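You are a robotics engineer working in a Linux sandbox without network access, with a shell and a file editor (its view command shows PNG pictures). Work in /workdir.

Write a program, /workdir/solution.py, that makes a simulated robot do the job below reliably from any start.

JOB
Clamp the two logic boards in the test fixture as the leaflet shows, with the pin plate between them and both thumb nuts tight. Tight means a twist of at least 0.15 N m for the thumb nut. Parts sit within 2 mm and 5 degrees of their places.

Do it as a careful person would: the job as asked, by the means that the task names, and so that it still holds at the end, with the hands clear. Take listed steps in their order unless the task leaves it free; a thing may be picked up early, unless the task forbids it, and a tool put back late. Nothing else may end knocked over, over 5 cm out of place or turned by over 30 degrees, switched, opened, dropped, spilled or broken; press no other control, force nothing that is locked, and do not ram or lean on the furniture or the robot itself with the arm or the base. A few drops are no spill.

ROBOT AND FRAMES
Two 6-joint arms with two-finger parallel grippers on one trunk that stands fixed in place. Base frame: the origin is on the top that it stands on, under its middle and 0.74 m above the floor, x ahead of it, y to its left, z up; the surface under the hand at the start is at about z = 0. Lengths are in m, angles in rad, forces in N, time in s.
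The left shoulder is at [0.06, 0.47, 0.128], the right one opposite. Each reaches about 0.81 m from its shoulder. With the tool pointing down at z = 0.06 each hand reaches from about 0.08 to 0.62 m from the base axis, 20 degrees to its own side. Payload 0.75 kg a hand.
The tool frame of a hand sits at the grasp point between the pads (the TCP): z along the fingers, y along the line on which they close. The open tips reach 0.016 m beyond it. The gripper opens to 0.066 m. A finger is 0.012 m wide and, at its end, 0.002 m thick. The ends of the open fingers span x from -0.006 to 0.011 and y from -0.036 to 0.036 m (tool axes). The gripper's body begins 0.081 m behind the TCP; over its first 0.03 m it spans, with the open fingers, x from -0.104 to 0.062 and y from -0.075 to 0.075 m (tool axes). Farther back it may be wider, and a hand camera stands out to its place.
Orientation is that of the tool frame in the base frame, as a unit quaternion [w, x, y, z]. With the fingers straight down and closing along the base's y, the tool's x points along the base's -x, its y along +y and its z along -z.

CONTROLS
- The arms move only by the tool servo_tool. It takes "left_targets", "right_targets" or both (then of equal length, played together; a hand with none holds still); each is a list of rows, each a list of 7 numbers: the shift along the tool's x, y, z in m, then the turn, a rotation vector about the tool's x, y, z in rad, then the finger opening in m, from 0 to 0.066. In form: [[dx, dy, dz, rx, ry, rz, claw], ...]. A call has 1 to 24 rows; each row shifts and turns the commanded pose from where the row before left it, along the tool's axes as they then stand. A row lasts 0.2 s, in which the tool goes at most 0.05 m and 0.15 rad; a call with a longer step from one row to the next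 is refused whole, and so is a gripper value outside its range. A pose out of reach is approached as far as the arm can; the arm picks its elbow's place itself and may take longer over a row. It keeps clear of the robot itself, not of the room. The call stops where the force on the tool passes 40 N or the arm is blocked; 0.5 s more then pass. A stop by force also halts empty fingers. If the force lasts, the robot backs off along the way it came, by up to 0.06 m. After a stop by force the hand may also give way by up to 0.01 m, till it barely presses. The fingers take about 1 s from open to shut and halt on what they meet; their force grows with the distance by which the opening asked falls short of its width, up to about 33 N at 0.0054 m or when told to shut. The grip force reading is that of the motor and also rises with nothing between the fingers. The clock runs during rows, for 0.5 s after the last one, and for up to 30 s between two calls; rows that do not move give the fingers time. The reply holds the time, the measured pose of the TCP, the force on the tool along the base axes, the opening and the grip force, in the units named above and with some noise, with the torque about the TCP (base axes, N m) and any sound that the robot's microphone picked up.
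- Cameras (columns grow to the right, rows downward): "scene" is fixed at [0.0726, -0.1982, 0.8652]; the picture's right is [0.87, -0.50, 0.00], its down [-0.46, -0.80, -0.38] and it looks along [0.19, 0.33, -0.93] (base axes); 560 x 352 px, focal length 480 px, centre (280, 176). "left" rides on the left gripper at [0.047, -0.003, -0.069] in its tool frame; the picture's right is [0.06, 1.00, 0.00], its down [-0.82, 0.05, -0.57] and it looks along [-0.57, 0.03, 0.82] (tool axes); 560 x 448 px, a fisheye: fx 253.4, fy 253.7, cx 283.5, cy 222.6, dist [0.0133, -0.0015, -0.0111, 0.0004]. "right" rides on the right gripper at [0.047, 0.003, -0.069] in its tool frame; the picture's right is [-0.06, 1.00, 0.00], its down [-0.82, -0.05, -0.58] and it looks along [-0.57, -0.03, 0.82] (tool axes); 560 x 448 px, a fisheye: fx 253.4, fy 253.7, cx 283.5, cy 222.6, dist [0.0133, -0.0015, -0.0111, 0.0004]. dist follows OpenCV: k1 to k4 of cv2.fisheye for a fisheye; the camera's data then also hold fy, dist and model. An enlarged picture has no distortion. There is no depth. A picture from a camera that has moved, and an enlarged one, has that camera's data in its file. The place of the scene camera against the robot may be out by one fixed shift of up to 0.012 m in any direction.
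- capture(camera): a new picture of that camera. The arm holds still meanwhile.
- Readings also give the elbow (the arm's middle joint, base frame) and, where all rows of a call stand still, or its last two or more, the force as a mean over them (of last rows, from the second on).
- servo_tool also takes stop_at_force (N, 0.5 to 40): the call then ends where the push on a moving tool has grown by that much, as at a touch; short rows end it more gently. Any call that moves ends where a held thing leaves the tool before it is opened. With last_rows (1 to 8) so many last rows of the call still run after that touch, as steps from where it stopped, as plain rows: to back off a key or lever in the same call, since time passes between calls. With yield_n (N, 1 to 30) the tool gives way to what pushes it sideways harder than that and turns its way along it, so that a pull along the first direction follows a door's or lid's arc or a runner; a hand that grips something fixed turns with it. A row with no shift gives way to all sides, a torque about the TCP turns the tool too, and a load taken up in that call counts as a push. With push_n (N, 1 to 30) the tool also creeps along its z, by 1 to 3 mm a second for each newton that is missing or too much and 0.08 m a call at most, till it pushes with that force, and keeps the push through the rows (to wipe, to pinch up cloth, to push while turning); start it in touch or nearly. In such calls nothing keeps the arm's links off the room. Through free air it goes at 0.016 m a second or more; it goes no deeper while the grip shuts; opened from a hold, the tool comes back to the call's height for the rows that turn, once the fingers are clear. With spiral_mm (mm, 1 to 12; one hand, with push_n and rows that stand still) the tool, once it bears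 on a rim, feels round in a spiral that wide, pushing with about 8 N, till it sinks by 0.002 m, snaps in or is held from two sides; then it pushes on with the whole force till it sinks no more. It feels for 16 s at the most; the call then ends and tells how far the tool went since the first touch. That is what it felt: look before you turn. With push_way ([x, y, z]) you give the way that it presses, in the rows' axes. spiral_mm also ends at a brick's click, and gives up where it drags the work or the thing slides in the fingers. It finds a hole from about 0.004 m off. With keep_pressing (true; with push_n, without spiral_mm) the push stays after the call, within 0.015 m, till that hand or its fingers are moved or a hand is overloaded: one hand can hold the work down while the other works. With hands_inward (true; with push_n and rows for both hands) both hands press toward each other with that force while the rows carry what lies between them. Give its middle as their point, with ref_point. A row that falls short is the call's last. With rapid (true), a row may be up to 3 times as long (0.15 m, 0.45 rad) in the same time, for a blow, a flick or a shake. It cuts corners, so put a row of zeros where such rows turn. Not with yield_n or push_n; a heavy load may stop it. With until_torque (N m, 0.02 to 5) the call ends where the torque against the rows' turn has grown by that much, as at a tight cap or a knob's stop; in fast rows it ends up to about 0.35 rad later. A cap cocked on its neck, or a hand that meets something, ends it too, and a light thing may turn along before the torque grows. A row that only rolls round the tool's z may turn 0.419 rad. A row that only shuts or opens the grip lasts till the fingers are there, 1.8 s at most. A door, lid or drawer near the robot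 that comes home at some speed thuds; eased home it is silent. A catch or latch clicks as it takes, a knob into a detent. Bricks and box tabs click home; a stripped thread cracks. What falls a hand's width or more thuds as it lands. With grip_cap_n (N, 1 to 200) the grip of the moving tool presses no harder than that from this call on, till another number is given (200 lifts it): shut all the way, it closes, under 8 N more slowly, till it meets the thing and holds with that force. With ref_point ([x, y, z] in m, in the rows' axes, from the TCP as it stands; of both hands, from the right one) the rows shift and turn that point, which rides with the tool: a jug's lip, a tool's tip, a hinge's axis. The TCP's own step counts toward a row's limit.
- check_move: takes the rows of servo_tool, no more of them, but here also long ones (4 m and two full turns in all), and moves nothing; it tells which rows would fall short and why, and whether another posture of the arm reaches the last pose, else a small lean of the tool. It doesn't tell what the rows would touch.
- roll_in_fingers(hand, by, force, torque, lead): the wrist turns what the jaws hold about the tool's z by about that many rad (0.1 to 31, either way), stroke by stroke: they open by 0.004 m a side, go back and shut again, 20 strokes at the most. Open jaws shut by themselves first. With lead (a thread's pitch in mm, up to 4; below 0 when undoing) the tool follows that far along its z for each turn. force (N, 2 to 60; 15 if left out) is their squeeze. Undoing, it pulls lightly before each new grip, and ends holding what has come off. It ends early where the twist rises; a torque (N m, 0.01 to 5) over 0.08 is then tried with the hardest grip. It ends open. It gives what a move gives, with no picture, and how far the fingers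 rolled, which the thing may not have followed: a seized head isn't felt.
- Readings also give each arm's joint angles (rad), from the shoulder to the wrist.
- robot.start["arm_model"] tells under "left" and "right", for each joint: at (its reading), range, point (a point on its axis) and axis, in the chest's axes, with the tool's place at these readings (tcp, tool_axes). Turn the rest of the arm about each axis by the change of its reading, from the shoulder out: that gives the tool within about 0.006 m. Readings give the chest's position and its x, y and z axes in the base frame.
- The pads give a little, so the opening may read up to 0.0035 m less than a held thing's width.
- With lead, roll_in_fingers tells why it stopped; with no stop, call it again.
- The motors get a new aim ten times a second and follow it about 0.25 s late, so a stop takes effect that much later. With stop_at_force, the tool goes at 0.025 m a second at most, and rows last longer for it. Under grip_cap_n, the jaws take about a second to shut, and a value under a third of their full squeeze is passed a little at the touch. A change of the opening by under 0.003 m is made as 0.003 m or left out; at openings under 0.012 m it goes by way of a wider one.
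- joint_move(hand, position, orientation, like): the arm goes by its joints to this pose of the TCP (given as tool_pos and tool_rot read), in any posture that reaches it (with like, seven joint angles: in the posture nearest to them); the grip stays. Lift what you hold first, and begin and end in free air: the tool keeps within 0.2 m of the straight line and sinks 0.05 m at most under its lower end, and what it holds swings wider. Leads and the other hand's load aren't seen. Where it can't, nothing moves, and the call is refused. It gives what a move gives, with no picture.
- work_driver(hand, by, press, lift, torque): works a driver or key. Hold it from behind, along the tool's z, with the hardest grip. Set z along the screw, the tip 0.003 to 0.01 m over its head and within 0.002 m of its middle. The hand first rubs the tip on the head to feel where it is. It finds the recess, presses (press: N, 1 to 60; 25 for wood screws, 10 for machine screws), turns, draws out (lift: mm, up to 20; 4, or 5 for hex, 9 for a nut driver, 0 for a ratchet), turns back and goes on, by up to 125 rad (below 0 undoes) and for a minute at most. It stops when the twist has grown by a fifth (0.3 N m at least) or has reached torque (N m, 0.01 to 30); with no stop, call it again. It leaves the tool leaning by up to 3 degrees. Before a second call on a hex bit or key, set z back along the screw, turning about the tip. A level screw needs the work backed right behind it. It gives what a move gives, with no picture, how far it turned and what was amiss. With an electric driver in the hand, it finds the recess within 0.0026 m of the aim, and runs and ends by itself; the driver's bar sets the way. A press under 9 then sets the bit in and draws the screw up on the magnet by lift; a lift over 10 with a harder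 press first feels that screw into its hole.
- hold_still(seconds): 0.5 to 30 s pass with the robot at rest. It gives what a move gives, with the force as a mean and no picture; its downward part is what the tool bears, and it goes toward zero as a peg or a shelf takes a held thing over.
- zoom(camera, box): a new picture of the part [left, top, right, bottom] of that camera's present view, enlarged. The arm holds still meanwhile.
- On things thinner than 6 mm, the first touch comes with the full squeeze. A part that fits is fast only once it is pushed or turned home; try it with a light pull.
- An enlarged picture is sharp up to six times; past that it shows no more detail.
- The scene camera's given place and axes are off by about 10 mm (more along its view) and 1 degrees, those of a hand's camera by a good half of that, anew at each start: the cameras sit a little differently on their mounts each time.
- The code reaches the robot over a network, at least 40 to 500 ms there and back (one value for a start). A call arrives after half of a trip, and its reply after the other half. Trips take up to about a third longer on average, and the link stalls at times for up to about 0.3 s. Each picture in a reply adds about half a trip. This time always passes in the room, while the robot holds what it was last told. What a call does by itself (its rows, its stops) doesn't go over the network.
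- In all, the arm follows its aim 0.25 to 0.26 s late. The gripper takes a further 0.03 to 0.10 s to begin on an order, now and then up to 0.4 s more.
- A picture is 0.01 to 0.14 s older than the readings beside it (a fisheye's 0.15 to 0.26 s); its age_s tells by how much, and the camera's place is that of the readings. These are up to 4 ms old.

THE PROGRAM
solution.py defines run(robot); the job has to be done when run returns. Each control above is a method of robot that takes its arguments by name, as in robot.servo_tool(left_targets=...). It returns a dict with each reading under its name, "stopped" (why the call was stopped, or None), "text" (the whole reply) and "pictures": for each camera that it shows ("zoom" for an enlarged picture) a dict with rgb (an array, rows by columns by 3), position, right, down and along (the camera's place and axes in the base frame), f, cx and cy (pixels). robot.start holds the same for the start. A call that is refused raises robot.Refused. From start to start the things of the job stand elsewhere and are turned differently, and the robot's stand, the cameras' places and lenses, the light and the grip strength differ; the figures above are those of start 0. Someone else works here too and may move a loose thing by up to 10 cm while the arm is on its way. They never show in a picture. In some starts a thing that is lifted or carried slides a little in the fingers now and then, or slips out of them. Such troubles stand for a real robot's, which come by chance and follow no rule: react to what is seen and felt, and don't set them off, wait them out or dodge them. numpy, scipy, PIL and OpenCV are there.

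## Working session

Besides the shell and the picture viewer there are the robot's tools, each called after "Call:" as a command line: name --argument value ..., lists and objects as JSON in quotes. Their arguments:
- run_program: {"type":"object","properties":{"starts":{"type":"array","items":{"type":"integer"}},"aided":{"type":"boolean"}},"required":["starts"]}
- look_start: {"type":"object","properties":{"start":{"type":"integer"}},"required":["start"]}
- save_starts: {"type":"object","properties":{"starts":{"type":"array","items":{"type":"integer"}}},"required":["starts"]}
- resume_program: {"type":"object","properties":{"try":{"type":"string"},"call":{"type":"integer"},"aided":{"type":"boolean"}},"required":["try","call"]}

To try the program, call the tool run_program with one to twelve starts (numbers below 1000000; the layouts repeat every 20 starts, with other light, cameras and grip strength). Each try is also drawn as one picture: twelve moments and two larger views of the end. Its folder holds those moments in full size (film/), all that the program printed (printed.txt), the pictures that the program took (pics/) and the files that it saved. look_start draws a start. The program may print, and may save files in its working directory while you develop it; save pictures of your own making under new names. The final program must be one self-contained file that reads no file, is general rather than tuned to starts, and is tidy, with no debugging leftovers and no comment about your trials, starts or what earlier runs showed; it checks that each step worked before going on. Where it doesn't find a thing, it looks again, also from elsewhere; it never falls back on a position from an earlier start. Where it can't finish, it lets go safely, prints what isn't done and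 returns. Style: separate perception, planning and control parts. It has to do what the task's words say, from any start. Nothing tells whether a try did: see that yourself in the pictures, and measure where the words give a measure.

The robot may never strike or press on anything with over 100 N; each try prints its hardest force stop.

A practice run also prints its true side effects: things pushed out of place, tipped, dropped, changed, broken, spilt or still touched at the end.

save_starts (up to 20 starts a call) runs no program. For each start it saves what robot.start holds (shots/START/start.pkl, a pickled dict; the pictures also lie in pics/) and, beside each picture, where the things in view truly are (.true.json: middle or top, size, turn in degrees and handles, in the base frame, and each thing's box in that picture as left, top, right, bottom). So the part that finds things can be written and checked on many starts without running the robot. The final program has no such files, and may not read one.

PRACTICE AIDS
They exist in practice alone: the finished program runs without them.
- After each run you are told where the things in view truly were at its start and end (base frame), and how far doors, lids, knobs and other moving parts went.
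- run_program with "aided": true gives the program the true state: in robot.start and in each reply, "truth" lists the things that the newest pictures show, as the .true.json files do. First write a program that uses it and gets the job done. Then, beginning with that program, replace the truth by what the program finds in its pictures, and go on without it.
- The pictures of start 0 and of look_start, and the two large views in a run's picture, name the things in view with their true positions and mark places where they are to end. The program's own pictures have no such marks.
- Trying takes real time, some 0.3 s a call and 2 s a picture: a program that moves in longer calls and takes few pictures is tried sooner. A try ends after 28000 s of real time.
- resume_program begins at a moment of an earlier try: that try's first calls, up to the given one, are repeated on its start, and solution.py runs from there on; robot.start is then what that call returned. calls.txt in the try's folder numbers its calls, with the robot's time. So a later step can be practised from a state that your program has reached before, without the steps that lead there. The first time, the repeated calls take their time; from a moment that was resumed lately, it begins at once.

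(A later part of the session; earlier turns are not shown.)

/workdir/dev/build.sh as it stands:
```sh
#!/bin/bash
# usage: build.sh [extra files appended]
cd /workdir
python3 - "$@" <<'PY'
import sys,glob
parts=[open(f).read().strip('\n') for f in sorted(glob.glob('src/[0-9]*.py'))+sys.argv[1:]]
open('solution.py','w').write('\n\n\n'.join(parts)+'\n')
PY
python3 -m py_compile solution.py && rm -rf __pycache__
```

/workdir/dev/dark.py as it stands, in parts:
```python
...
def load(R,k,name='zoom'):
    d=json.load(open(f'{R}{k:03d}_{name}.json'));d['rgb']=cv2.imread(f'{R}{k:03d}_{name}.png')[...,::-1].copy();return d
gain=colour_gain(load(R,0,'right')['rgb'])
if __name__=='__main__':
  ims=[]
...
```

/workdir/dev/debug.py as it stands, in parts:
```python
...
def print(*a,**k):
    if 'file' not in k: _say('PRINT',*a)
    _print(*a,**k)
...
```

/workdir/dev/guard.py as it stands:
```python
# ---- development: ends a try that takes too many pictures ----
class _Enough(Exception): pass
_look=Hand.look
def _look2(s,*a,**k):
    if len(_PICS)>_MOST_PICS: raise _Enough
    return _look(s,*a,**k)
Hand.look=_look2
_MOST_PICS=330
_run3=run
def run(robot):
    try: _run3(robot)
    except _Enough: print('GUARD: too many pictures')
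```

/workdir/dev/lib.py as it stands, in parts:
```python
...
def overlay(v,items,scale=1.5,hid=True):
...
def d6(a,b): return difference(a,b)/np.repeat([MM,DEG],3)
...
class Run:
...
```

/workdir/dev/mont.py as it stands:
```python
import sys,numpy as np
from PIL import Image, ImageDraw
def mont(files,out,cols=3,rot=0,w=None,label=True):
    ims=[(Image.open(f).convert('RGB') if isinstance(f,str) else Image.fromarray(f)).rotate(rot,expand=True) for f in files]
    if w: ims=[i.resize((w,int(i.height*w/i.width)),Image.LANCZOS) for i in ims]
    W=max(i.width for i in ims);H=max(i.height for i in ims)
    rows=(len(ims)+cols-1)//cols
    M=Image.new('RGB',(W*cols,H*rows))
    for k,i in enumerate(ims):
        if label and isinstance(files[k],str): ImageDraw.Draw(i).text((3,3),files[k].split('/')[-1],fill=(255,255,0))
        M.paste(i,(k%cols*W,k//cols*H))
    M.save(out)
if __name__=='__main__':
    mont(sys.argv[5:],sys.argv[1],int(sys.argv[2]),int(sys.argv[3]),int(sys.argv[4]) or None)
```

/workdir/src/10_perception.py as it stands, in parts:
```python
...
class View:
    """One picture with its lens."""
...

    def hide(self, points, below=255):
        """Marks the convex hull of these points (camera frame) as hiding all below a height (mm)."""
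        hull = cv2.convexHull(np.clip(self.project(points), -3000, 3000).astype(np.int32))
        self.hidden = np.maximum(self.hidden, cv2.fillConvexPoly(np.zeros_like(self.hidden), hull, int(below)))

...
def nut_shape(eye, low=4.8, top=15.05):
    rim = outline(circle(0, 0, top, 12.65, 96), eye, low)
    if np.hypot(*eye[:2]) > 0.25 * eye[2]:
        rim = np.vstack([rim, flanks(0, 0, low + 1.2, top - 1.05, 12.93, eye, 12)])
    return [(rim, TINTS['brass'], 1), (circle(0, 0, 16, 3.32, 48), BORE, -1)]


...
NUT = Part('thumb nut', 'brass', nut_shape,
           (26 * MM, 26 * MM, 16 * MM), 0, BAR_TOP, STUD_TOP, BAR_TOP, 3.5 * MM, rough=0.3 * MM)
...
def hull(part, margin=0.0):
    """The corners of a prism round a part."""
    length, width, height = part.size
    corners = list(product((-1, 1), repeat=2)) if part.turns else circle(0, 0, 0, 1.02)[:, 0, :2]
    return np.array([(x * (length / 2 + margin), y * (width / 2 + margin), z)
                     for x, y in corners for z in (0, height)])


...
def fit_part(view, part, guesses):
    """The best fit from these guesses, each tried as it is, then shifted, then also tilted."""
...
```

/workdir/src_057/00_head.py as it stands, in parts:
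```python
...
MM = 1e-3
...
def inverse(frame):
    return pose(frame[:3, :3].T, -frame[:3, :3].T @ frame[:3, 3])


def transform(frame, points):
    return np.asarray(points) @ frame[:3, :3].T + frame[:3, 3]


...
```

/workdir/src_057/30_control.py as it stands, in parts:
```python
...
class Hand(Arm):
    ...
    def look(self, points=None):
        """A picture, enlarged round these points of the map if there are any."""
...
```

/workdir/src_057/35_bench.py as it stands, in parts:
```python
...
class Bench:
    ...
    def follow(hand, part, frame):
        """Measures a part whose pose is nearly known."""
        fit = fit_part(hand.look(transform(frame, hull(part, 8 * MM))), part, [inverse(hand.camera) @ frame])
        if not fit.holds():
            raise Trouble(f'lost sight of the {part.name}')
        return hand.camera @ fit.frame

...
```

View /workdir/pics/a.png

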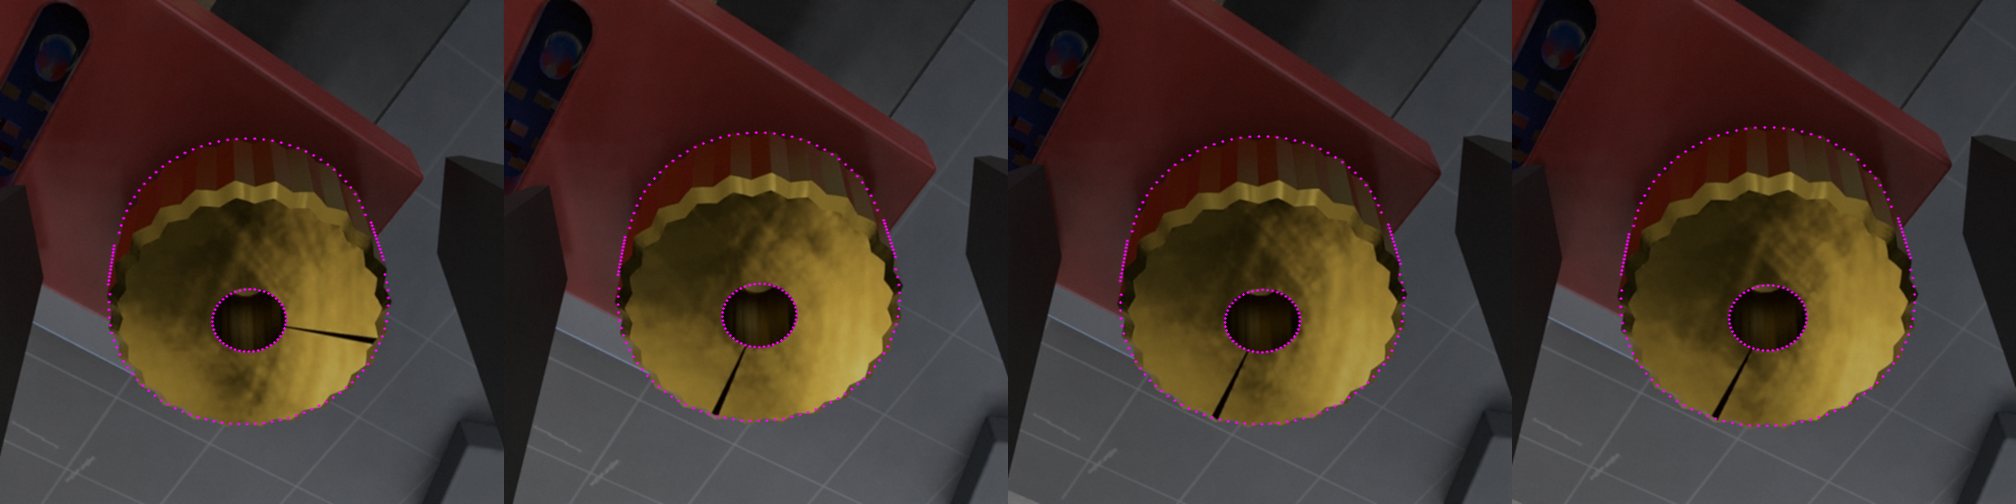

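```bash
cd /workdir && cat dev/nutstat.py dev/refit.py dev/tr.sh | head -70; ls -d runs/*/log.pkl | wc -l; ls -d runs/*/log.pkl | sed 's/runs.//; s/_.*//' | uniq -c | tr '\n' ' '; nproc; dev/build.sh dev/debug.py dev/guard.py
```

```text
exec(open('/workdir/dev/lib.py').read())
import dataclasses
def mk(rimc,holec):
    def shape(eye):
        g=nut_shape(eye);return [(g[0][0],rimc,1),(g[1][0],holec,-1)]
    return dataclasses.replace(NUT,shape=shape)
variants={'old':mk(TINTS['brass'],(.5,.5,0)),'A':mk((0,.9,-.85),(0,1,0)),'B':mk((-.1,1,-.9),(-.3,1,0)),'C':mk((0,.9,-.85),(-.2,1.1,0))}
res={k:[] for k in variants};ids=[];dev={k:[] for k in variants}
for name in sys.argv[1:]:
    r=Run(name)
    for i,e in enumerate(r.log):
        if e[0]=='fit_part' and e[3][0]=='thumb nut':
            v=r.view(i);ids.append((name,i,e[6][-22:]))
            f0=None
            for k,p in variants.items():
                f=fit_part(v,p,e[3][1]);res[k].append(f.share);f0=f0 or f
                dev[k].append(np.linalg.norm(d6(f0.frame,f.frame)[:3]))
A=np.array(list(res.values())).T;D=np.array(list(dev.values())).T
print(len(A));print(np.percentile(A,[2,5,10,25,50],axis=0));print(np.percentile(D,[50,90,98],axis=0))
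for j in np.argsort(A.min(1))[:30]: print(ids[j],A[j],D[j])
# re-run logged track_fixture calls with the current code (old logs: masks rebuilt)
exec(open('/workdir/dev/lib.py').read())
for n in sys.argv[1:]:
    r=Run(n);k=0
    for i,e in enumerate(r.log):
        if e[0]=='track_fixture' and len(e[3][2])==3 and 'thread_on' in e[6] and k<4:
            k+=1
            L=Lettering.__new__(Lettering);L.patches=[(c,w,cv2.GaussianBlur(p,(0,0),1.2)) for c,w,p in e[3][0]]
            v=r.view(i);v.hidden[v.hidden<255]=0
            f=track_fixture(v,L,e[3][1],[Thing(PARTS[x],flat(z=PARTS[x].seat)) for x in e[3][2]],e[3][3])
            print(n,i,'old',e[5][1],round(e[5][2],2),d6(e[3][1],e[5][0]).round(1),'new',f.support,round(f.share,2),d6(e[3][1],f.frame).round(1))
#!/bin/bash
sed -e 's/fit_part//; s/track_fixture/TF/; s/thread_on/T/; s/ logic board//; s/pressure //; s/thumb //;s/  */ /g; s/\[ /[/g' /workdir/runs/$1/trace.txt
156
      1 005       2 006       2 007       1 008       1 009       1 010       1 011       1 012       1 013       1 014       1 015       2 016       2 017       4 019       6 023       5 024       3 025       4 026       8 027      12 028       4 029       2 030       4 031      12 032      12 033       1 035       6 036       1 037       3 038       8 039       5 040       5 041       4 042       5 047       3 048       4 049       1 050       3 051       1 052       3 053       6 055       4 056 2
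```

Call:
run_program --starts '[103009]'

```text
start 103009: the program ran to its end; ended at 717 s after 618 calls; force stops 0; side effects: none; picture: runs/059_start103009/film.png
truly, at the start (base frame, m): green logic board middle [0.235, 0.125, 0.016], turned -104.0 degrees; pin plate middle [0.222, -0.17, 0.017], turned -69.0 degrees; blue logic board middle [0.322, -0.175, 0.016], turned -12.0 degrees; pressure bar middle [0.32, 0.145, 0.018], turned -81.0 degrees; thumb nut middle [0.35, 0.01, 0.014], turned 90.0 degrees; thumb nut middle [0.35, -0.06, 0.014], turned 90.0 degrees; test fixture middle [0.255, -0.025, 0.035], turned -90.0 degrees; test fixture leaflet middle [0.535, -0.087, 0.133], turned -88.0 degrees; grey job board middle [0.28, -0.025, 0.007], turned -90.0 degrees; marker pen middle [0.633, -0.418, 0.072], turned 17.0 degrees; pen middle [0.655, -0.421, 0.075], turned -152.0 degrees; pen pot middle [0.631, -0.435, 0.049], turned -90.0 degrees
truly, at the end (base frame, m): green logic board middle [0.254, -0.027, 0.036], turned -92.0 degrees; pin plate middle [0.254, -0.027, 0.041], turned -92.0 degrees; blue logic board middle [0.254, -0.026, 0.045], turned -92.0 degrees; pressure bar middle [0.254, -0.026, 0.051], turned -92.0 degrees; thumb nut middle [0.255, 0.025, 0.063], turned -131.0 degrees; thumb nut middle [0.252, -0.079, 0.063], turned -171.0 degrees; pencil middle [0.603, -0.419, 0.089], turned -29.0 degrees; test fixture leaflet middle [0.535, -0.087, 0.133], turned -88.0 degrees; marker pen middle [0.633, -0.418, 0.072], turned 17.0 degrees; tissue box middle [0.6, 0.505, 0.085], turned -82.0 degrees; pen middle [0.655, -0.421, 0.075], turned -152.0 degrees; pen pot middle [0.631, -0.435, 0.049], turned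 -90.0 degrees; pencil middle [0.658, -0.45, 0.089], turned 150.0 degrees; test fixture middle [0.254, -0.027, 0.035], turned -92.0 degrees; grey job board middle [0.28, -0.025, 0.007], turned -90.0 degrees; duct tape middle [0.6, -0.56, 0.024], turned -90.0 degrees
thumb nut: lost sight of the thumb nut
thumb nut: lost sight of the thumb nut
thumb nut: something is in the way
Done: the boards are clamped and both thumb nuts are tight.
```

```bash
cd /workdir && cp solution_057.py solution.py && dev/tr.sh 059_start103009 | grep -v " roll " | awk '/regrip/{f=1} f' | cut -c1-170 | head -90
```

```text
 #95 pic90@228 run_down/regrip/follow: nut [0. -0.2 -1. -1. -0.8 -0.2] n=128 share=0.76
 -- nut in fixture [51.8 -0.3 53.5] tilt [1.2 -0.3] | in hand [0.3 -0.6 17.6]
[229] r run_down/regrip/reach/settle step [0. 0.4 1. ] miss [0.8 -0.4 -0.2] F [1.2 3.6 0.2] p 0.0 w 39.6
[230] r opening (0,) -> 24.8 g 22.5 F [-0.5 0.2 -0.3]
[235] r opening (0.04000000000000001,) -> 39.6 g 0.0 F [0.6 2.1 0.1]
 #96 pic91@237 run_down/regrip/follow: nut [-0.3 0.1 -0.7 -0.8 0.2 0.1] n=129 share=0.77
 -- nut in fixture [52.1 -0.2 52.7] tilt [0.3 -0.7] | in hand [0. 0.6 18.5]
[238] r opening (0,) -> 24.8 g 21.4 F [1.6 1.3 0.4]
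[243] r opening (0.04000000000000001,) -> 39.6 g 0.0 F [0.5 0.2 0.1]
 #97 pic92@245 run_down/regrip/follow: nut [0.4 0.4 -0.9 -0.5 -0.4 -0. ] n=128 share=0.76
 -- nut in fixture [52. -0.8 51.8] tilt [0.6 -0.2] | in hand [-0.6 0.6 19. ]
[246] r opening (0,) -> 24.0 g 22.0 F [0.5 -0.3 2.2]
[267] r opening (0.04000000000000001,) -> 40.0 g 0.0 F [0.2 1.6 -0.2]
 #98 pic93@269 run_down/regrip/follow: nut [0. 0.6 -0.6 -0.8 0.1 -0. ] n=130 share=0.77
 -- nut in fixture [52.4 -1.3 51.2] tilt [0.4 -0.7] | in hand [-0.4 1.3 19.2]
[270] r run_down/regrip/reach/settle step [0.3 -1.1 0. ] miss [0.6 0. 0. ] F [-1.1 -2.8 -0.9] p -1.1 w 40.0
[271] r opening (0,) -> 24.0 g 22.4 F [-0.5 -0.3 -0.5]
[292] r opening (0.04000000000000001,) -> 40.0 g 0.1 F [-0.3 -0.1 -0.5]
 #99 pic94@294 run_down/regrip/follow: nut [0.1 0.9 -2.3 1.2 -1.6 0.3] n=97 share=0.58
PRINT nut: lost sight of the thumb nut
[295] r run/run/let_go/rise step [0. 0. 24.4] miss [-0.6 -0.8 -0.3] F [-0.2 -0.3 -2. ] p -2.2 w 40.0
[297] r approach/travel step [0.4 1.7 15. ] miss [0.4 -0.7 -3.1] F [1.4 1. -0.1] p -0.3 w 66.0
 #100 pic95@298 approach/identify/find_nut/find_part: nut [0.1 -0.3 -1.9 0.1 -1. 0. ] n=140 share=0.83
 #101 pic96@299 sight/follow: nut [0.1 0.1 0.2 -0.3 -0.5 0. ] n=135 share=0.80
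 #102 pic97@300 run/sight:TF [1. -1. -0.5 -0.3 0.1 -0.5] n=148 share=0.97
 == nut in fixture [51.3 0. 50. ] tilt [0.4 0.7] yaw -142.9 | fixture [255.2 -22.1 6.5] -93.7 lean [-1.1 0.1 -0. ] | in hand [-0.9 0.5 57.2]
[301] r opening (0.04000000000000001,) -> 40.0 g 0.2 F [0.8 2.2 0.8]
 #103 pic98@303 regrip/follow: nut [0.3 1.2 -1.5 2.4 -1.1 0.2] n=124 share=0.74
 -- nut in fixture [51.8 -1.1 48.6] tilt [-0.6 2.6] | in hand [-1. -1. 58.9]
[304] r regrip/reach/settle step [-1.3 -0. -40.3] miss [0.1 0.9 0.8] F [-0.3 0.5 1.9] p 0.0 w 40.0
[305] r regrip/reach/settle step [-0.1 -0.9 -0.8] miss [-0.2 1. -0.2] F [1.7 2.5 0.7] p -1.2 w 40.0
[306] r regrip/reach/settle step [0.2 -1. 0. ] miss [-0.3 -0.3 -0.9] F [1.9 3.4 -0.2] p -2.1 w 40.0
[307] r opening (0,) -> 24.0 g 22.1 F [0.6 -0.2 -0.3]
[328] r opening (0.04000000000000001,) -> 40.0 g 0.0 F [0.1 0.1 -1.1]
 #104 pic99@330 run_down/regrip/follow: nut [-0.4 0.6 1.2 -0.8 0.7 -0.6] n=108 share=0.64
 -- nut in fixture [52.4 -1.3 49.8] tilt [-0.1 -1.1] | in hand [1. -0.9 16.1]
[331] r run_down/regrip/reach/settle step [0.3 1.1 2.5] miss [0.1 0.4 1.4] F [1.2 1.7 -0.9] p -2.8 w 40.0
[332] r run_down/regrip/reach/settle step [-0.1 -0.4 -1.4] miss [0.2 -0.1 0.9] F [0.1 0.2 0.4] p -1.5 w 40.0
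[333] r opening (0,) -> 24.0 g 22.4 F [0.7 0.2 0.1]
[354] r opening (0.04000000000000001,) -> 40.0 g 0.1 F [0.3 2.3 0. ]
 #105 pic100@356 run_down/regrip/follow: nut [0.1 0.6 -0.9 -0.9 0.7 0. ] n=121 share=0.72
 -- nut in fixture [52.7 -1.9 48.9] tilt [-0. -1.1] | in hand [0.6 -0.2 19.7]
[357] r opening (0,) -> 24.4 g 21.8 F [0.3 1.3 -0.1]
[366] r opening (0.04000000000000001,) -> 40.4 g 0.0 F [0.3 1.9 -1. ]
 #106 pic101@368 run_down/regrip/follow: nut [0.2 -0.2 -0.1 -0.9 -0.4 -0. ] n=120 share=0.71
 -- nut in fixture [52.5 -1.8 48.9] tilt [0.9 -0.5] | in hand [-0.1 0.6 19.6]
[369] r opening (0,) -> 24.4 g 22.2 F [1.7 1.4 0.1]
[375] r opening (0.04000000000000001,) -> 40.0 g 0.1 F [0.5 -0.5 -0.5]
 #107 pic102@377 tighten/regrip/follow: nut [0.4 2.2 -3.4 -19.4 -2.2 0.5] n=96 share=0.57
PRINT nut: lost sight of the thumb nut
[378] r run/run/let_go/rise step [0. 0. 26.3] miss [-1. 0.1 -0.6] F [0.1 0.5 -2.1] p -4.0 w 40.0
[380] r approach/travel step [1. 0.4 13. ] miss [0.2 -0.4 -1.6] F [-0.7 0.5 -0.1] p -2.0 w 66.0
 #108 pic103@381 approach/identify/find_nut/find_part: nut [-0.1 0.2 -0.6 -0.4 0.6 0.1] n=130 share=0.77
 #109 pic104@382 sight/follow: nut [-0.1 -0. 0.1 -0.6 -0.1 -0. ] n=125 share=0.74
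 #110 pic105@383 run/sight:TF [1.7 -1.4 0.1 -0. -0.1 -1.1] n=149 share=0.98
 == nut in fixture [51.5 0.2 48.2] tilt [-0.2 -0.2] yaw -142.3 | fixture [253.8 -23.5 6.6] -94.8 lean [-1.1 0. -0. ] | in hand [-0. 0.4 57.5]
[384] r opening (0.04000000000000001,) -> 40.0 g 0.1 F [-0.1 1.3 -1. ]
 #111 pic106@386 regrip/follow: nut [-0. 2. -2. 4.2 0.9 -0.1] n=113 share=0.67
 -- nut in fixture [52.8 -1.3 46.2] tilt [-3.3 2.7] | in hand [-1.3 -0.1 59.9]
[387] r regrip/reach/settle step [-1.5 -1.1 -41.3] miss [-0.6 -0.7 -0.4] F [-0.4 -1.2 8.8] p 6.9 w 39.6
PRINT nut: something is in the way
[388] r run/run/let_go/rise step [0. 0. 30.6] miss [0.6 0.6 0.8] F [0.6 0.2 -2.1] p -4.0 w 40.0
[390] r approach/travel step [0. 0.1 9. ] miss [-0. 0.1 -1.8] F [1.7 1.5 0. ] p -1.9 w 66.0
 #112 pic107@391 approach/identify/find_nut/find_part: nut [-1. -1. 2. -1. 0.9 0.2] n=139 share=0.83
 #113 pic108@392 sight/follow: nut [0. -0.1 -0. -0.5 -0.1 0. ] n=136 share=0.81
 #114 pic109@393 run/sight:TF [0.2 0.4 0.1 0.1 0. -0.1] n=149 share=0.98
 == nut in fixture [51.6 0.3 47.9] tilt [-0.9 -0.2] yaw -142.3 | fixture [254.1 -23.8 6.8] -94.8 lean [-1.1 0.1 -0. ] | in hand [-1.7 -1.7 54.9]
[394] r opening (0.04000000000000001,) -> 40.0 g 0.0 F [0.6 2.9 -0.1]
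 #115 pic110@396 regrip/follow: nut [0.6 0.3 0.3 1.8 -0.5 -0.2] n=119 share=0.83
 -- nut in fixture [51.4 -0.3 48.2] tilt [-0.7 1.7] | in hand [1.8 -0.4 54.7]
[397] r regrip/reach/settle step [1. 1.2 -36.1] miss [-0.2 0.4 0.4] F [0. -0.8 2.1] p 0.0 w 40.0
[398] r opening (0,) -> 24.4 g 22.0 F [1.5 2.8 0.3]
[401] r opening (0.04000000000000001,) -> 40.0 g 0.1 F [-0.5 0.8 -0.3]
 #116 pic111@403 run_down/regrip/follow: nut [-0. -0.7 0.5 -1.3 -0.1 -0. ] n=113 share=0.67
 -- nut in fixture [51. 0.3 48.8] tilt [0.9 -0.9] | in hand [1.4 -0.1 17.7]
[404] r run_down/regrip/reach/settle step [1.1 0.8 0.9] miss [0.3 -0.2 -0.5] F [0.6 -0.2 -1.8] p -3.9 w 40.0
[405] r opening (0,) -> 24.8 g 21.9 F [1.2 3.2 -0.8]
[412] r opening (0.04000000000000001,) -> 40.0 g 0.1 F [0.2 2.2 -0.3]
 #117 pic112@414 tighten/regrip/follow: nut [0.3 -0.1 0.3 -1.5 -0.6 -0. ] n=113 share=0.67
 -- nut in fixture [50.7 0.2 49. ] tilt [1.4 -0.8] | in hand [0. -0.5 18.1]
[415] r opening (0,) -> 24.8 g 22.1 F [0.7 2.9 -0.3]
[423] r opening (0.038000000000000006,) -> 38.4 g 0.0 F [0.3 1.2 -0.4]
[424] r draw_back/lift step [0. 0. 25.] miss [0.7 0.5 1. ] F [0.5 -0.2 -1.7] p -3.8 w 38.4
[426] r approach/use/travel step [88.8 -255.4 149.9] miss [-1. 0.6 -0.9] F [-0.5 0.1 -2.1] p -4.2 w 38.4
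[427] l approach/travel step [16. -321. -147.2] miss [-0.7 0.3 -1.7] F [-3.5 4.1 -1.2] p 0.0 w 66.0
 #118 pic113@428 approach/identify/find_nut/find_part: nut [1.6 0.6 0.9 2.4 -9. 0. ] n=124 share=0.86
[429] l take/pick_up/reach/settle step [-5.5 3. -54.5] miss [0.7 -0.1 0.4] F [2. -3.5 -1.2] p 0.0 w 38.0
 #119 pic114@430 take/pick_up/follow: nut [-3.7 0.1 7.2 -1.9 9. -0. ] n=152 share=0.90
 -- nut in fixture [-35.5 94.9 -2.3] tilt [0.1 -0.5] | in hand [4. -0.6 41.3]
[431] l take/pick_up/straddle/lower step [1.3 -2.3 -3.2] miss [0.2 -0.3 -1.2] F [-2.4 3.5 -0.2] p 1.0 w 38.0
```

```bash
cd /workdir/dev && cat > nutset.py <<'E'
from lib import *
import random
random.seed(1)
out=[];tot=0;sh=[]
for d in sorted(glob.glob('/workdir/runs/*/log.pkl')):
    name=d.split('/')[-2]
    if int(name[:3])<27: continue
    try: r=Run(name)
    except Exception as e: print(name,e);continue
    for i,e in enumerate(r.log):
        if e[0]=='fit_part' and e[3][0]=='thumb nut':
            tot+=1;kind='regrip' if 'regrip' in e[6] else 'find' if 'find_part' in e[6] else 'other'
            sh.append((kind,e[5][2],name))
            if kind=='find' and e[5][2]<.6 and random.random()>.25: continue
            if e[5][2]<.76 or random.random()<.12 or name.startswith('059'):
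                out.append(dict(name=name,i=i,kind=kind,where=e[6],pic=r.pics[e[1]],hid=e[2],guesses=e[3][1],frame=e[5][0],share=e[5][2]))
print(tot,len(out))
for k in('regrip','find','other'):
    s=np.array([x[1] for x in sh if x[0]==k]);print(k,len(s),np.percentile(s,[0,1,2,5,10,25,50]),sum(o['kind']==k for o in out))
import collections
print(collections.Counter(x[2] for x in sh if x[0]=='regrip' and x[1]<.7))
pickle.dump(out,open('nutset.pkl','wb'))
E
time python3 nutset.py
```

```text
8785 2408
regrip 1635 [0.57 0.73 0.75 0.8  0.82 0.87 0.9 ] 228
find 6024 [0.23 0.24 0.25 0.27 0.28 0.32 0.39] 1978
other 1126 [0.   0.12 0.69 0.79 0.8  0.86 0.92] 202
Counter({'059_start103009': 6, '033_start308': 3, '049_start10': 1})
real	0m18.113s
user	0m3.083s
sys	0m3.021s
```

```bash
cd /workdir/dev && cat > nutvar.py <<'E'
from lib import *
import dataclasses,multiprocessing as mp,random
S=pickle.load(open('nutset.pkl','rb'))
random.seed(2)
S=[s for s in S if s['kind']!='find' or (s['share']>.6 and random.random()<.4) or (s['share']<=.6 and random.random()<.04)]
_ch=View.channel
def ch(self,w):
    if len(w)==3: return _ch(self,w)
    key=tuple(w)
    if key not in self._channels:
        c=w[3];img=cv2.GaussianBlur(self.rgb,(0,0),.8)
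        img=(np.log(img+c)*w[4]) if c>0 else np.sqrt(np.maximum(img,0)+1)*w[4]
        self._channels[key]=img@np.float32(w[:3])
    return self._channels[key]
View.channel=ch
def mk(rimc):
    def shape(eye):
        g=nut_shape(eye);return [(g[0][0],rimc,1),g[1]]
    return dataclasses.replace(NUT,shape=shape)
V={'old':NUT,'sqrt':mk((.05,.85,-.85,0,18)),'log20':mk((.05,.85,-.85,20,90)),'log8':mk((.05,.85,-.85,8,70)),'log20r':mk((.25,.75,-1,20,80))}
def view(s):
    p,g=s['pic'];v=View({**p,'rgb':cv2.imdecode(p['png'],1)},g)
    h=s['hid'];v.hidden=cv2.imdecode(h,0) if h[1]==80 else 255*np.unpackbits(h)[:v.hidden.size].reshape(v.hidden.shape).copy();return v
def one(s):
    v=view(s);return [(f.frame,f.share) for f in (fit_part(v,p,s['guesses']) for p in V.values())]
if __name__=='__main__':
    cv2.setNumThreads(1)
    with mp.Pool(2) as P: R=P.map(one,S,8)
    pickle.dump(R,open('nutvar.pkl','wb'))
    A=np.array([[x[1] for x in r] for r in R]);D=np.array([[d6(r[0][0],x[0]) for x in r] for r in R])
    kind=np.array([s['kind'] for s in S]);old=np.array([s['share'] for s in S]);nm=np.array([s['name'][:3] for s in S])
    print(list(V))
    for lab,m in (('059',(nm=='059')&(kind=='regrip')),('regrip',kind=='regrip'),('other',(kind=='other')&(old>.6)),('find+',(kind=='find')&(old>.6)),('find-',(kind=='find')&(old<=.6))):
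        print(lab,m.sum());print(np.percentile(A[m],[0,5,25,50] if lab!='find-' else [50,90,100],axis=0))
        g=m&(A[:,0]>.85)
        if g.any(): print(' bias z',np.median(D[g][:,:,2],0),'xy',np.median(np.hypot(D[g][:,:,0],D[g][:,:,1]),0),'p95',np.percentile(np.linalg.norm(D[g][:,:,:3],axis=2),95,axis=0))
    for s,r in zip(S,R):
        if s['name'][:3]=='059' and s['kind']=='regrip' and s['share']<.78: print(s['i'],*[f'{x[1]:.2f}{d6(s["guesses"][0],x[0])[:4].round(1)}' for x in r])
E
time OMP_NUM_THREADS=1 python3 nutvar.py
```

```text
['old', 'sqrt', 'log20', 'log8', 'log20r']
059 23
[[0.57 0.82 0.83 0.83 0.82]
 [0.58 0.85 0.86 0.84 0.83]
 [0.69 0.88 0.88 0.86 0.85]
 [0.77 0.92 0.93 0.9  0.9 ]]
 bias z [ 0.   -0.21 -0.22 -0.26 -0.4 ] xy [0.   0.15 0.16 0.21 0.25] p95 [0.   0.58 0.67 0.77 0.82]
regrip 228
[[0.57 0.81 0.82 0.8  0.8 ]
 [0.72 0.85 0.85 0.83 0.82]
 [0.83 0.89 0.88 0.86 0.85]
 [0.9  0.92 0.92 0.9  0.9 ]]
 bias z [ 0.   -0.17 -0.19 -0.25 -0.17] xy [0.   0.12 0.13 0.18 0.14] p95 [0.   0.41 0.57 0.69 0.65]
other 183
[[0.6  0.63 0.63 0.6  0.61]
 [0.74 0.82 0.82 0.82 0.79]
 [0.84 0.89 0.89 0.89 0.89]
 [0.91 0.95 0.95 0.94 0.93]]
 bias z [ 0.   -0.09 -0.12 -0.16 -0.09] xy [0.   0.12 0.14 0.18 0.15] p95 [0.   0.47 0.54 0.66 0.55]
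find+ 365
[[0.6  0.37 0.37 0.3  0.34]
 [0.62 0.6  0.6  0.59 0.46]
 [0.67 0.67 0.68 0.68 0.61]
 [0.7  0.73 0.73 0.73 0.71]]
 bias z [0.   0.11 0.19 0.19 0.61] xy [0.   0.38 0.42 0.43 0.42] p95 [ 0.    7.82  7.62 11.05  8.08]
find- 46
[[0.36 0.39 0.39 0.39 0.41]
 [0.55 0.7  0.72 0.72 0.75]
 [0.67 0.75 0.79 0.78 0.77]]
95 0.76[ 0.  -0.2 -1.  -1. ] 0.92[-0.3  0.1 -1.3 -0.5] 0.93[-0.3  0.1 -1.3 -0.6] 0.92[-0.3  0.1 -1.3 -0.6] 0.93[-0.2  0.1 -1.2 -0.6]
96 0.77[-0.3  0.1 -0.7 -0.8] 0.94[-0.3  0.2 -0.9 -0.6] 0.95[-0.3  0.3 -1.  -0.5] 0.90[-0.4  0.3 -1.  -0.5] 0.90[-0.3  0.3 -1.  -0.5]
97 0.76[ 0.4  0.4 -0.9 -0.5] 0.98[ 0.3  0.6 -1.2 -0.3] 0.98[ 0.3  0.6 -1.2 -0.5] 0.96[ 0.3  0.6 -1.2 -0.5] 0.95[ 0.3  0.5 -1.1 -0.6]
98 0.77[ 0.   0.6 -0.6 -0.8] 0.89[-0.1  0.8 -0.8 -0.5] 0.90[-0.1  0.8 -0.8 -0.6] 0.89[-0.1  0.8 -0.9 -0.5] 0.90[-0.   0.7 -0.7 -0.6]
99 0.58[ 0.1  0.9 -2.3  1.2] 0.95[-0.5 -0.3 -1.1 -0.5] 0.95[-0.5 -0.3 -1.1 -0.6] 0.92[-0.6 -0.4 -1.1 -0.7] 0.92[-0.5 -0.4 -1.  -0.6]
103 0.74[ 0.3  1.2 -1.5  2.4] 0.88[-0.2 -0.  -0.1 -0. ] 0.90[-0.2 -0.1 -0.1 -0.1] 0.88[-0.2 -0.  -0.1 -0. ] 0.85[ 0.3  0.3 -0.6  0.5]
104 0.64[-0.4  0.6  1.2 -0.8] 0.94[-0.4  0.6  1.2 -1. ] 0.95[-0.4  0.5  1.2 -1.1] 0.93[-0.5  0.5  1.2 -1.2] 0.95[-0.4  0.4  1.3 -1.2]
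105 0.72[ 0.1  0.6 -0.9 -0.9] 0.92[ 0.1  0.5 -0.8 -1.1] 0.93[ 0.1  0.5 -0.8 -1.2] 0.93[ 0.   0.5 -0.8 -1.2] 0.90[ 0.   0.4 -0.7 -1.2]
106 0.71[ 0.2 -0.2 -0.1 -0.9] 0.95[-0.   0.  -0.3 -0.7] 0.96[-0.  -0.  -0.4 -0.9] 0.93[-0.  -0.  -0.4 -0.9] 0.94[-0.  -0.  -0.3 -0.9]
107 0.57[  0.4   2.2  -3.4 -19.4] 0.92[-0.2  0.5 -0.1 -0.9] 0.93[-0.2  0.4 -0.  -1. ] 0.92[-0.2  0.4 -0.1 -1.1] 0.92[-0.2  0.4  0.  -1. ]
111 0.67[-0.   2.  -2.   4.2] 0.85[ 0.1 -0.  -0.1 -0.5] 0.87[ 0.1 -0.1 -0.  -0.5] 0.87[ 0.1 -0.1 -0.  -0.6] 0.85[ 0.2  0.  -0.1 -0.3]
116 0.67[-0.  -0.7  0.5 -1.3] 0.91[-0.2 -0.5  0.3 -1.1] 0.92[-0.2 -0.5  0.3 -1.2] 0.92[-0.2 -0.5  0.3 -1.3] 0.91[-0.2 -0.6  0.4 -1.2]
117 0.67[ 0.3 -0.1  0.3 -1.5] 0.94[-0.   0.3 -0.2 -1. ] 0.94[-0.   0.3 -0.2 -1.1] 0.93[-0.   0.3 -0.3 -1.1] 0.92[-0.   0.3 -0.1 -1.1]
real	5m28.287s
user	10m46.971s
sys	0m1.145s
```

```bash
cd /workdir && python3 - <<'E'
p='src/10_perception.py';s=open(p).read()
s=s.replace('''    def hide(self, points, below=255):
''','''    def lift_shadows(self):
        """Brings out faint edges in the dark, as where a shiny flank mirrors what it stands on."""
        self.rgb, self._channels = 18 * np.sqrt(self.rgb + 1), {}

    def hide(self, points, below=255):
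''',1);open(p,'w').write(s)
p='src/35_bench.py';s=open(p).read()
s=s.replace('''        fit = fit_part(hand.look(transform(frame, hull(part, 8 * MM))), part, [inverse(hand.camera) @ frame])
''','''        view = hand.look(transform(frame, hull(part, 8 * MM)))
        if part is NUT:
            view.lift_shadows()
        fit = fit_part(view, part, [inverse(hand.camera) @ frame])
''',1);open(p,'w').write(s)
E
cd dev && cat > nutvar2.py <<'E'
from lib import *
import multiprocessing as mp
def view(s):
    p,g=s['pic'];v=View({**p,'rgb':cv2.imdecode(p['png'],1)},g)
    h=s['hid'];v.hidden=cv2.imdecode(h,0) if h[1]==80 else 255*np.unpackbits(h)[:v.hidden.size].reshape(v.hidden.shape).copy();return v
def run_(name):
    r=Run(name);out=[]
    for i,e in enumerate(r.log):
        if e[0]=='fit_part' and e[3][0]=='thumb nut' and 'find_part' not in e[6]:
            v=r.view(i);v.lift_shadows();f=fit_part(v,NUT,e[3][1])
            out.append((name,i,e[6][-26:],e[5][2],f.share,d6(e[5][0],f.frame),d6(e[3][1][0],e[5][0]),d6(e[3][1][0],f.frame),e[5][1],f.support))
    return out
if __name__=='__main__':
    cv2.setNumThreads(1)
    names=[d.split('/')[-2] for d in sorted(glob.glob('/workdir/runs/*/log.pkl')) if int(d.split('/')[-2][:3])>=27]
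    with mp.Pool(2) as P: R=sum(P.map(run_,names,1),[])
    pickle.dump(R,open('nutvar2.pkl','wb'))
    for lab in ('regrip','pick_up','thread_on','take/follow'):
        Q=[r for r in R if lab in r[2] and r[3]>.55]
        if not Q: continue
        A=np.array([r[3:5] for r in Q]);D=np.array([r[5] for r in Q])
        print(lab,len(Q),np.percentile(A,[0,1,5,25,50],axis=0).T,'median d',np.median(D,0),'p95',np.percentile(np.abs(D),95,axis=0),'max',np.abs(D).max(0),sep='\n')
    for r in R:
        if min(r[3:5])<.68 or np.abs(r[5][:3]).max()>1.6: print(r[0],r[1],r[2][-18:],f'{r[3]:.2f} {r[4]:.2f}',r[8],r[9],r[6][:5].round(1),r[7][:5].round(1))
E
time OMP_NUM_THREADS=1 python3 nutvar2.py | sed 's/  */ /g'
```

```text
regrip
1635
[[0.57 0.73 0.8 0.87 0.9 ]
 [0.8 0.83 0.85 0.89 0.93]]
median d
[-0.02 -0.02 -0.17 -0. 0.04 0. ]
p95
[0.24 0.22 0.45 0.57 0.6 0.05]
max
[ 0.61 6.28 7.08 18.33 2.61 0.63]
pick_up
73
[[0.73 0.74 0.76 0.8 0.85]
 [0.74 0.76 0.81 0.86 0.88]]
median d
[-0. -0.01 0.14 -0.05 0.06 -0. ]
p95
[0.25 0.56 0.94 1.79 1.51 0.46]
max
[ 2.95 2.65 1.72 8.96 10.57 1.47]
thread_on
576
[[0.63 0.79 0.83 0.91 0.94]
 [0.64 0.84 0.9 0.95 0.97]]
median d
[-0.01 -0.03 -0.17 -0.01 0.04 0. ]
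p95
[0.27 0.24 0.43 0.73 0.84 0.06]
max
[0.55 0.6 0.84 1.47 1.67 0.2 ]
take/follow
457
[[0.55 0.62 0.78 0.83 0.89]
 [0.58 0.71 0.83 0.88 0.93]]
median d
[-0.02 0. 0.06 -0.02 0.11 -0. ]
p95
[0.26 0.24 0.66 1.11 0.92 0.19]
max
[ 3.9 5.05 5.93 3.63 10.76 0.92]
027_start81 102 take/follow 0.04 0.05 7 7 [ 10. -6.8 -0.9 -22.3 -0.2] [ 5.7 -2.3 4.1 0.1 21.8]
028_start106 80 take/follow 0.12 0.10 16 14 [-8.2 -8.4 2.5 1.1 -0.2] [-8.2 -8.4 2.3 1. -0.6]
028_start109 88 take/follow 0.10 0.07 15 10 [ 7.2 -2. 4.1 26.4 2.1] [-9.4 -1.1 5.7 23.4 1.3]
028_start111 87 take/follow 0.00 0.00 0 0 [0. 0. 0. 0. 0.] [0. 0. 0. 0. 0.]
028_start114 106 take/follow 0.07 0.07 12 11 [ 0.6 -4.4 8.7 -21.7 -2.6] [ 0.9 -4. 8. -22. -3.8]
028_start114 112 ad_on/sight/follow 0.63 0.64 72 74 [-0.2 -0.2 -0.2 -0.4 -0.2] [-0.3 -0.1 -0.6 0.4 -0.8]
032_start213 107 take/follow 0.09 0.10 15 15 [ 0.7 2. -4.6 -1.8 -0.3] [ 9.3 -11.4 -0.7 -19.9 -0.8]
032_start217 101 take/follow 0.82 0.86 137 145 [-0.6 -0.8 1.8 0.5 1.7] [ 0.1 -1.3 3.5 1.2 0.5]
032_start230 83 take/follow 0.07 0.06 10 9 [ 3.4 -9.6 11.9 -0.9 -21.9] [-8.8 -7.4 -2.9 0.4 -0.5]
033_start308 119 down/regrip/follow 0.67 0.93 113 156 [-0. 0.2 -0.7 -0.7 0.2] [-0.1 0.3 -0.9 -0.7 0.4]
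033_start308 121 down/regrip/follow 0.66 0.96 95 161 [ 0.2 8.3 -5.7 17.1 0.4] [ 0.1 0.2 -0.8 -0.8 0.1]
033_start308 125 hten/regrip/follow 0.68 0.93 114 156 [ 0.1 0.2 0.2 -0.9 0.3] [ 0.1 0.3 0.1 -0.9 0.5]
033_start312 87 take/follow 0.12 0.11 17 15 [ 1.2 -15.9 8. -22.2 1.1] [-8.7 15.2 1.7 22.4 -1.2]
036_start5 130 take/follow 0.10 0.10 13 12 [-10.1 2.8 -3.3 21.9 -0.1] [-10.1 1.5 -0.7 21.9 -0. ]
036_start5 135 ad_on/sight/follow 0.67 0.73 77 85 [ 0. 0.5 0.1 2.1 -0.6] [ 0.1 0.5 -0.1 2.4 -1. ]
038_start2003 142 take/follow 0.05 0.05 8 8 [ 4.4 4.3 3.9 22.9 -1. ] [ 3.4 3.8 2.5 22.6 -0.9]
040_start15 113 take/follow 0.78 0.87 131 146 [-0.8 -0.4 1.3 -0.5 -1.1] [-1.5 -0.2 3.1 -1.7 -0.2]
047_start15 116 take/follow 0.76 0.86 128 145 [ 1.3 -0.9 2.3 0.5 1.3] [ 2.1 -1.1 4. 1.6 0.2]
047_start2 214 take/follow 0.80 0.85 134 143 [ 0.8 0.1 1.1 0.1 -0.1] [ 1.4 0. 2.7 -1.8 -0.9]
049_start10 213 hten/regrip/follow 0.67 0.89 113 150 [ 0.5 0.1 0.1 -0.7 -0.6] [ 0.2 0.2 -0.2 -1. 0.1]
049_start18 167 take/follow 0.57 0.61 78 83 [-3.8 0.9 -5.4 -0. -9.1] [-3.6 0.9 -4.9 0.7 -8.7]
049_start18 170 take/follow 0.55 0.58 66 75 [-0.6 0.1 0.4 -1.4 4.2] [-4.1 0.3 -4.6 -3.5 -6.5]
049_start18 179 take/follow 0.57 0.61 67 73 [ 1.5 0.1 0.9 -0.6 -2.4] [ 0.9 -0.1 0.7 -1.4 1. ]
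049_start18 195 take/follow 0.60 0.69 77 89 [ 0.4 4. -4.8 -9.3 2.2] [ 0.5 4.3 -5. -8.4 2.4]
049_start18 211 take/follow 0.63 0.74 83 87 [ 2.7 3.5 -4.6 -7.3 6.1] [-0.4 -0.8 2.3 -3.7 2.5]
049_start18 219 take/follow 0.60 0.66 83 89 [-4.1 0.9 -4.9 0.7 -9.8] [-3.7 0.6 -4.4 -0. -9.9]
051_start5 81 take/follow 0.12 0.13 16 18 [ 7. -7.4 5.7 1.1 0.7] [ 1.9 -7.9 6.9 -0.6 22.2]
052_start5 81 take/follow 0.12 0.13 16 18 [ 7. -7.4 5.7 1.1 0.7] [ 1.9 -7.9 6.9 -0.6 22.2]
055_start10 90 ake/pick_up/follow 0.08 0.09 14 14 [ 1.8 16.4 11.1 22.7 -1.6] [10.2 -5.8 3.3 0.1 -1.1]
055_start10 122 ake/pick_up/follow 0.76 0.77 128 111 [-0.1 -0.6 2.2 0.2 0.3] [-1.8 1.5 2.2 7.5 6.4]
055_start14 106 ake/pick_up/follow 0.18 0.18 20 20 [ 3.4 -13.8 9.5 -21. 0.1] [ 3.4 -13.6 10. -21.3 -0. ]
055_start18 107 ake/pick_up/follow 0.04 0.05 6 9 [ -2.8 -5.3 -10.7 0.2 22.1] [ -4.7 -4.2 0.7 -22.9 -1.2]
055_start5 135 ake/pick_up/follow 0.79 0.74 132 106 [0.5 0.7 0.5 0.2 0.3] [-2.4 -2. 0.5 -8.8 10.8]
055_start7 80 ake/pick_up/follow 0.79 0.85 133 143 [ 0.9 -0. 3.8 -0.2 0.8] [1.6 0.2 5.5 1.3 1.1]
056_start15 123 ake/pick_up/follow 0.79 0.87 133 146 [ 0.6 0.4 2.7 -2.7 0.4] [ 0.6 1.6 4.3 -0.1 2.2]
059_start103009 99 down/regrip/follow 0.58 0.95 97 159 [ 0.1 0.9 -2.3 1.2 -1.6] [-0.5 -0.3 -1.1 -0.7 0.5]
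059_start103009 104 down/regrip/follow 0.64 0.95 108 160 [-0.4 0.6 1.2 -0.8 0.7] [-0.4 0.5 1.2 -1.1 0.8]
059_start103009 107 hten/regrip/follow 0.57 0.91 96 153 [ 0.4 2.2 -3.4 -19.4 -2.2] [-0.1 0.4 -0. -1.1 0.4]
059_start103009 111 regrip/follow 0.67 0.86 113 144 [-0. 2. -2. 4.2 0.9] [ 0.1 -0. -0.1 -0.6 0.4]
059_start103009 116 down/regrip/follow 0.67 0.91 113 153 [-0. -0.7 0.5 -1.3 -0.1] [-0.2 -0.6 0.3 -1.2 0.5]
059_start103009 117 hten/regrip/follow 0.67 0.94 113 158 [ 0.3 -0.1 0.3 -1.5 -0.6] [-0. 0.3 -0.2 -1. 0.5]
real	0m35.949s
user	1m1.151s
sys	0m7.151s
```

```bash
cd /workdir/dev && python3 - <<'E'
from lib import *
ims=[]
for n,i in (('055_start10',122),('055_start5',135),('055_start7',80),('047_start15',116)):
    r=Run(n);e=r.log[i];v=r.view(i);w=r.view(i);w.lift_shadows();f=fit_part(w,NUT,e[3][1])
    ims.append(np.vstack([cv2.resize(overlay(v,[(NUT.shape,T)],1,False),(400,400)) for T in (e[5][0],f.frame)]))
cv2.imwrite('/workdir/pics/a.png',np.hstack(ims)[...,::-1])
E
```

```text
(no output)
```

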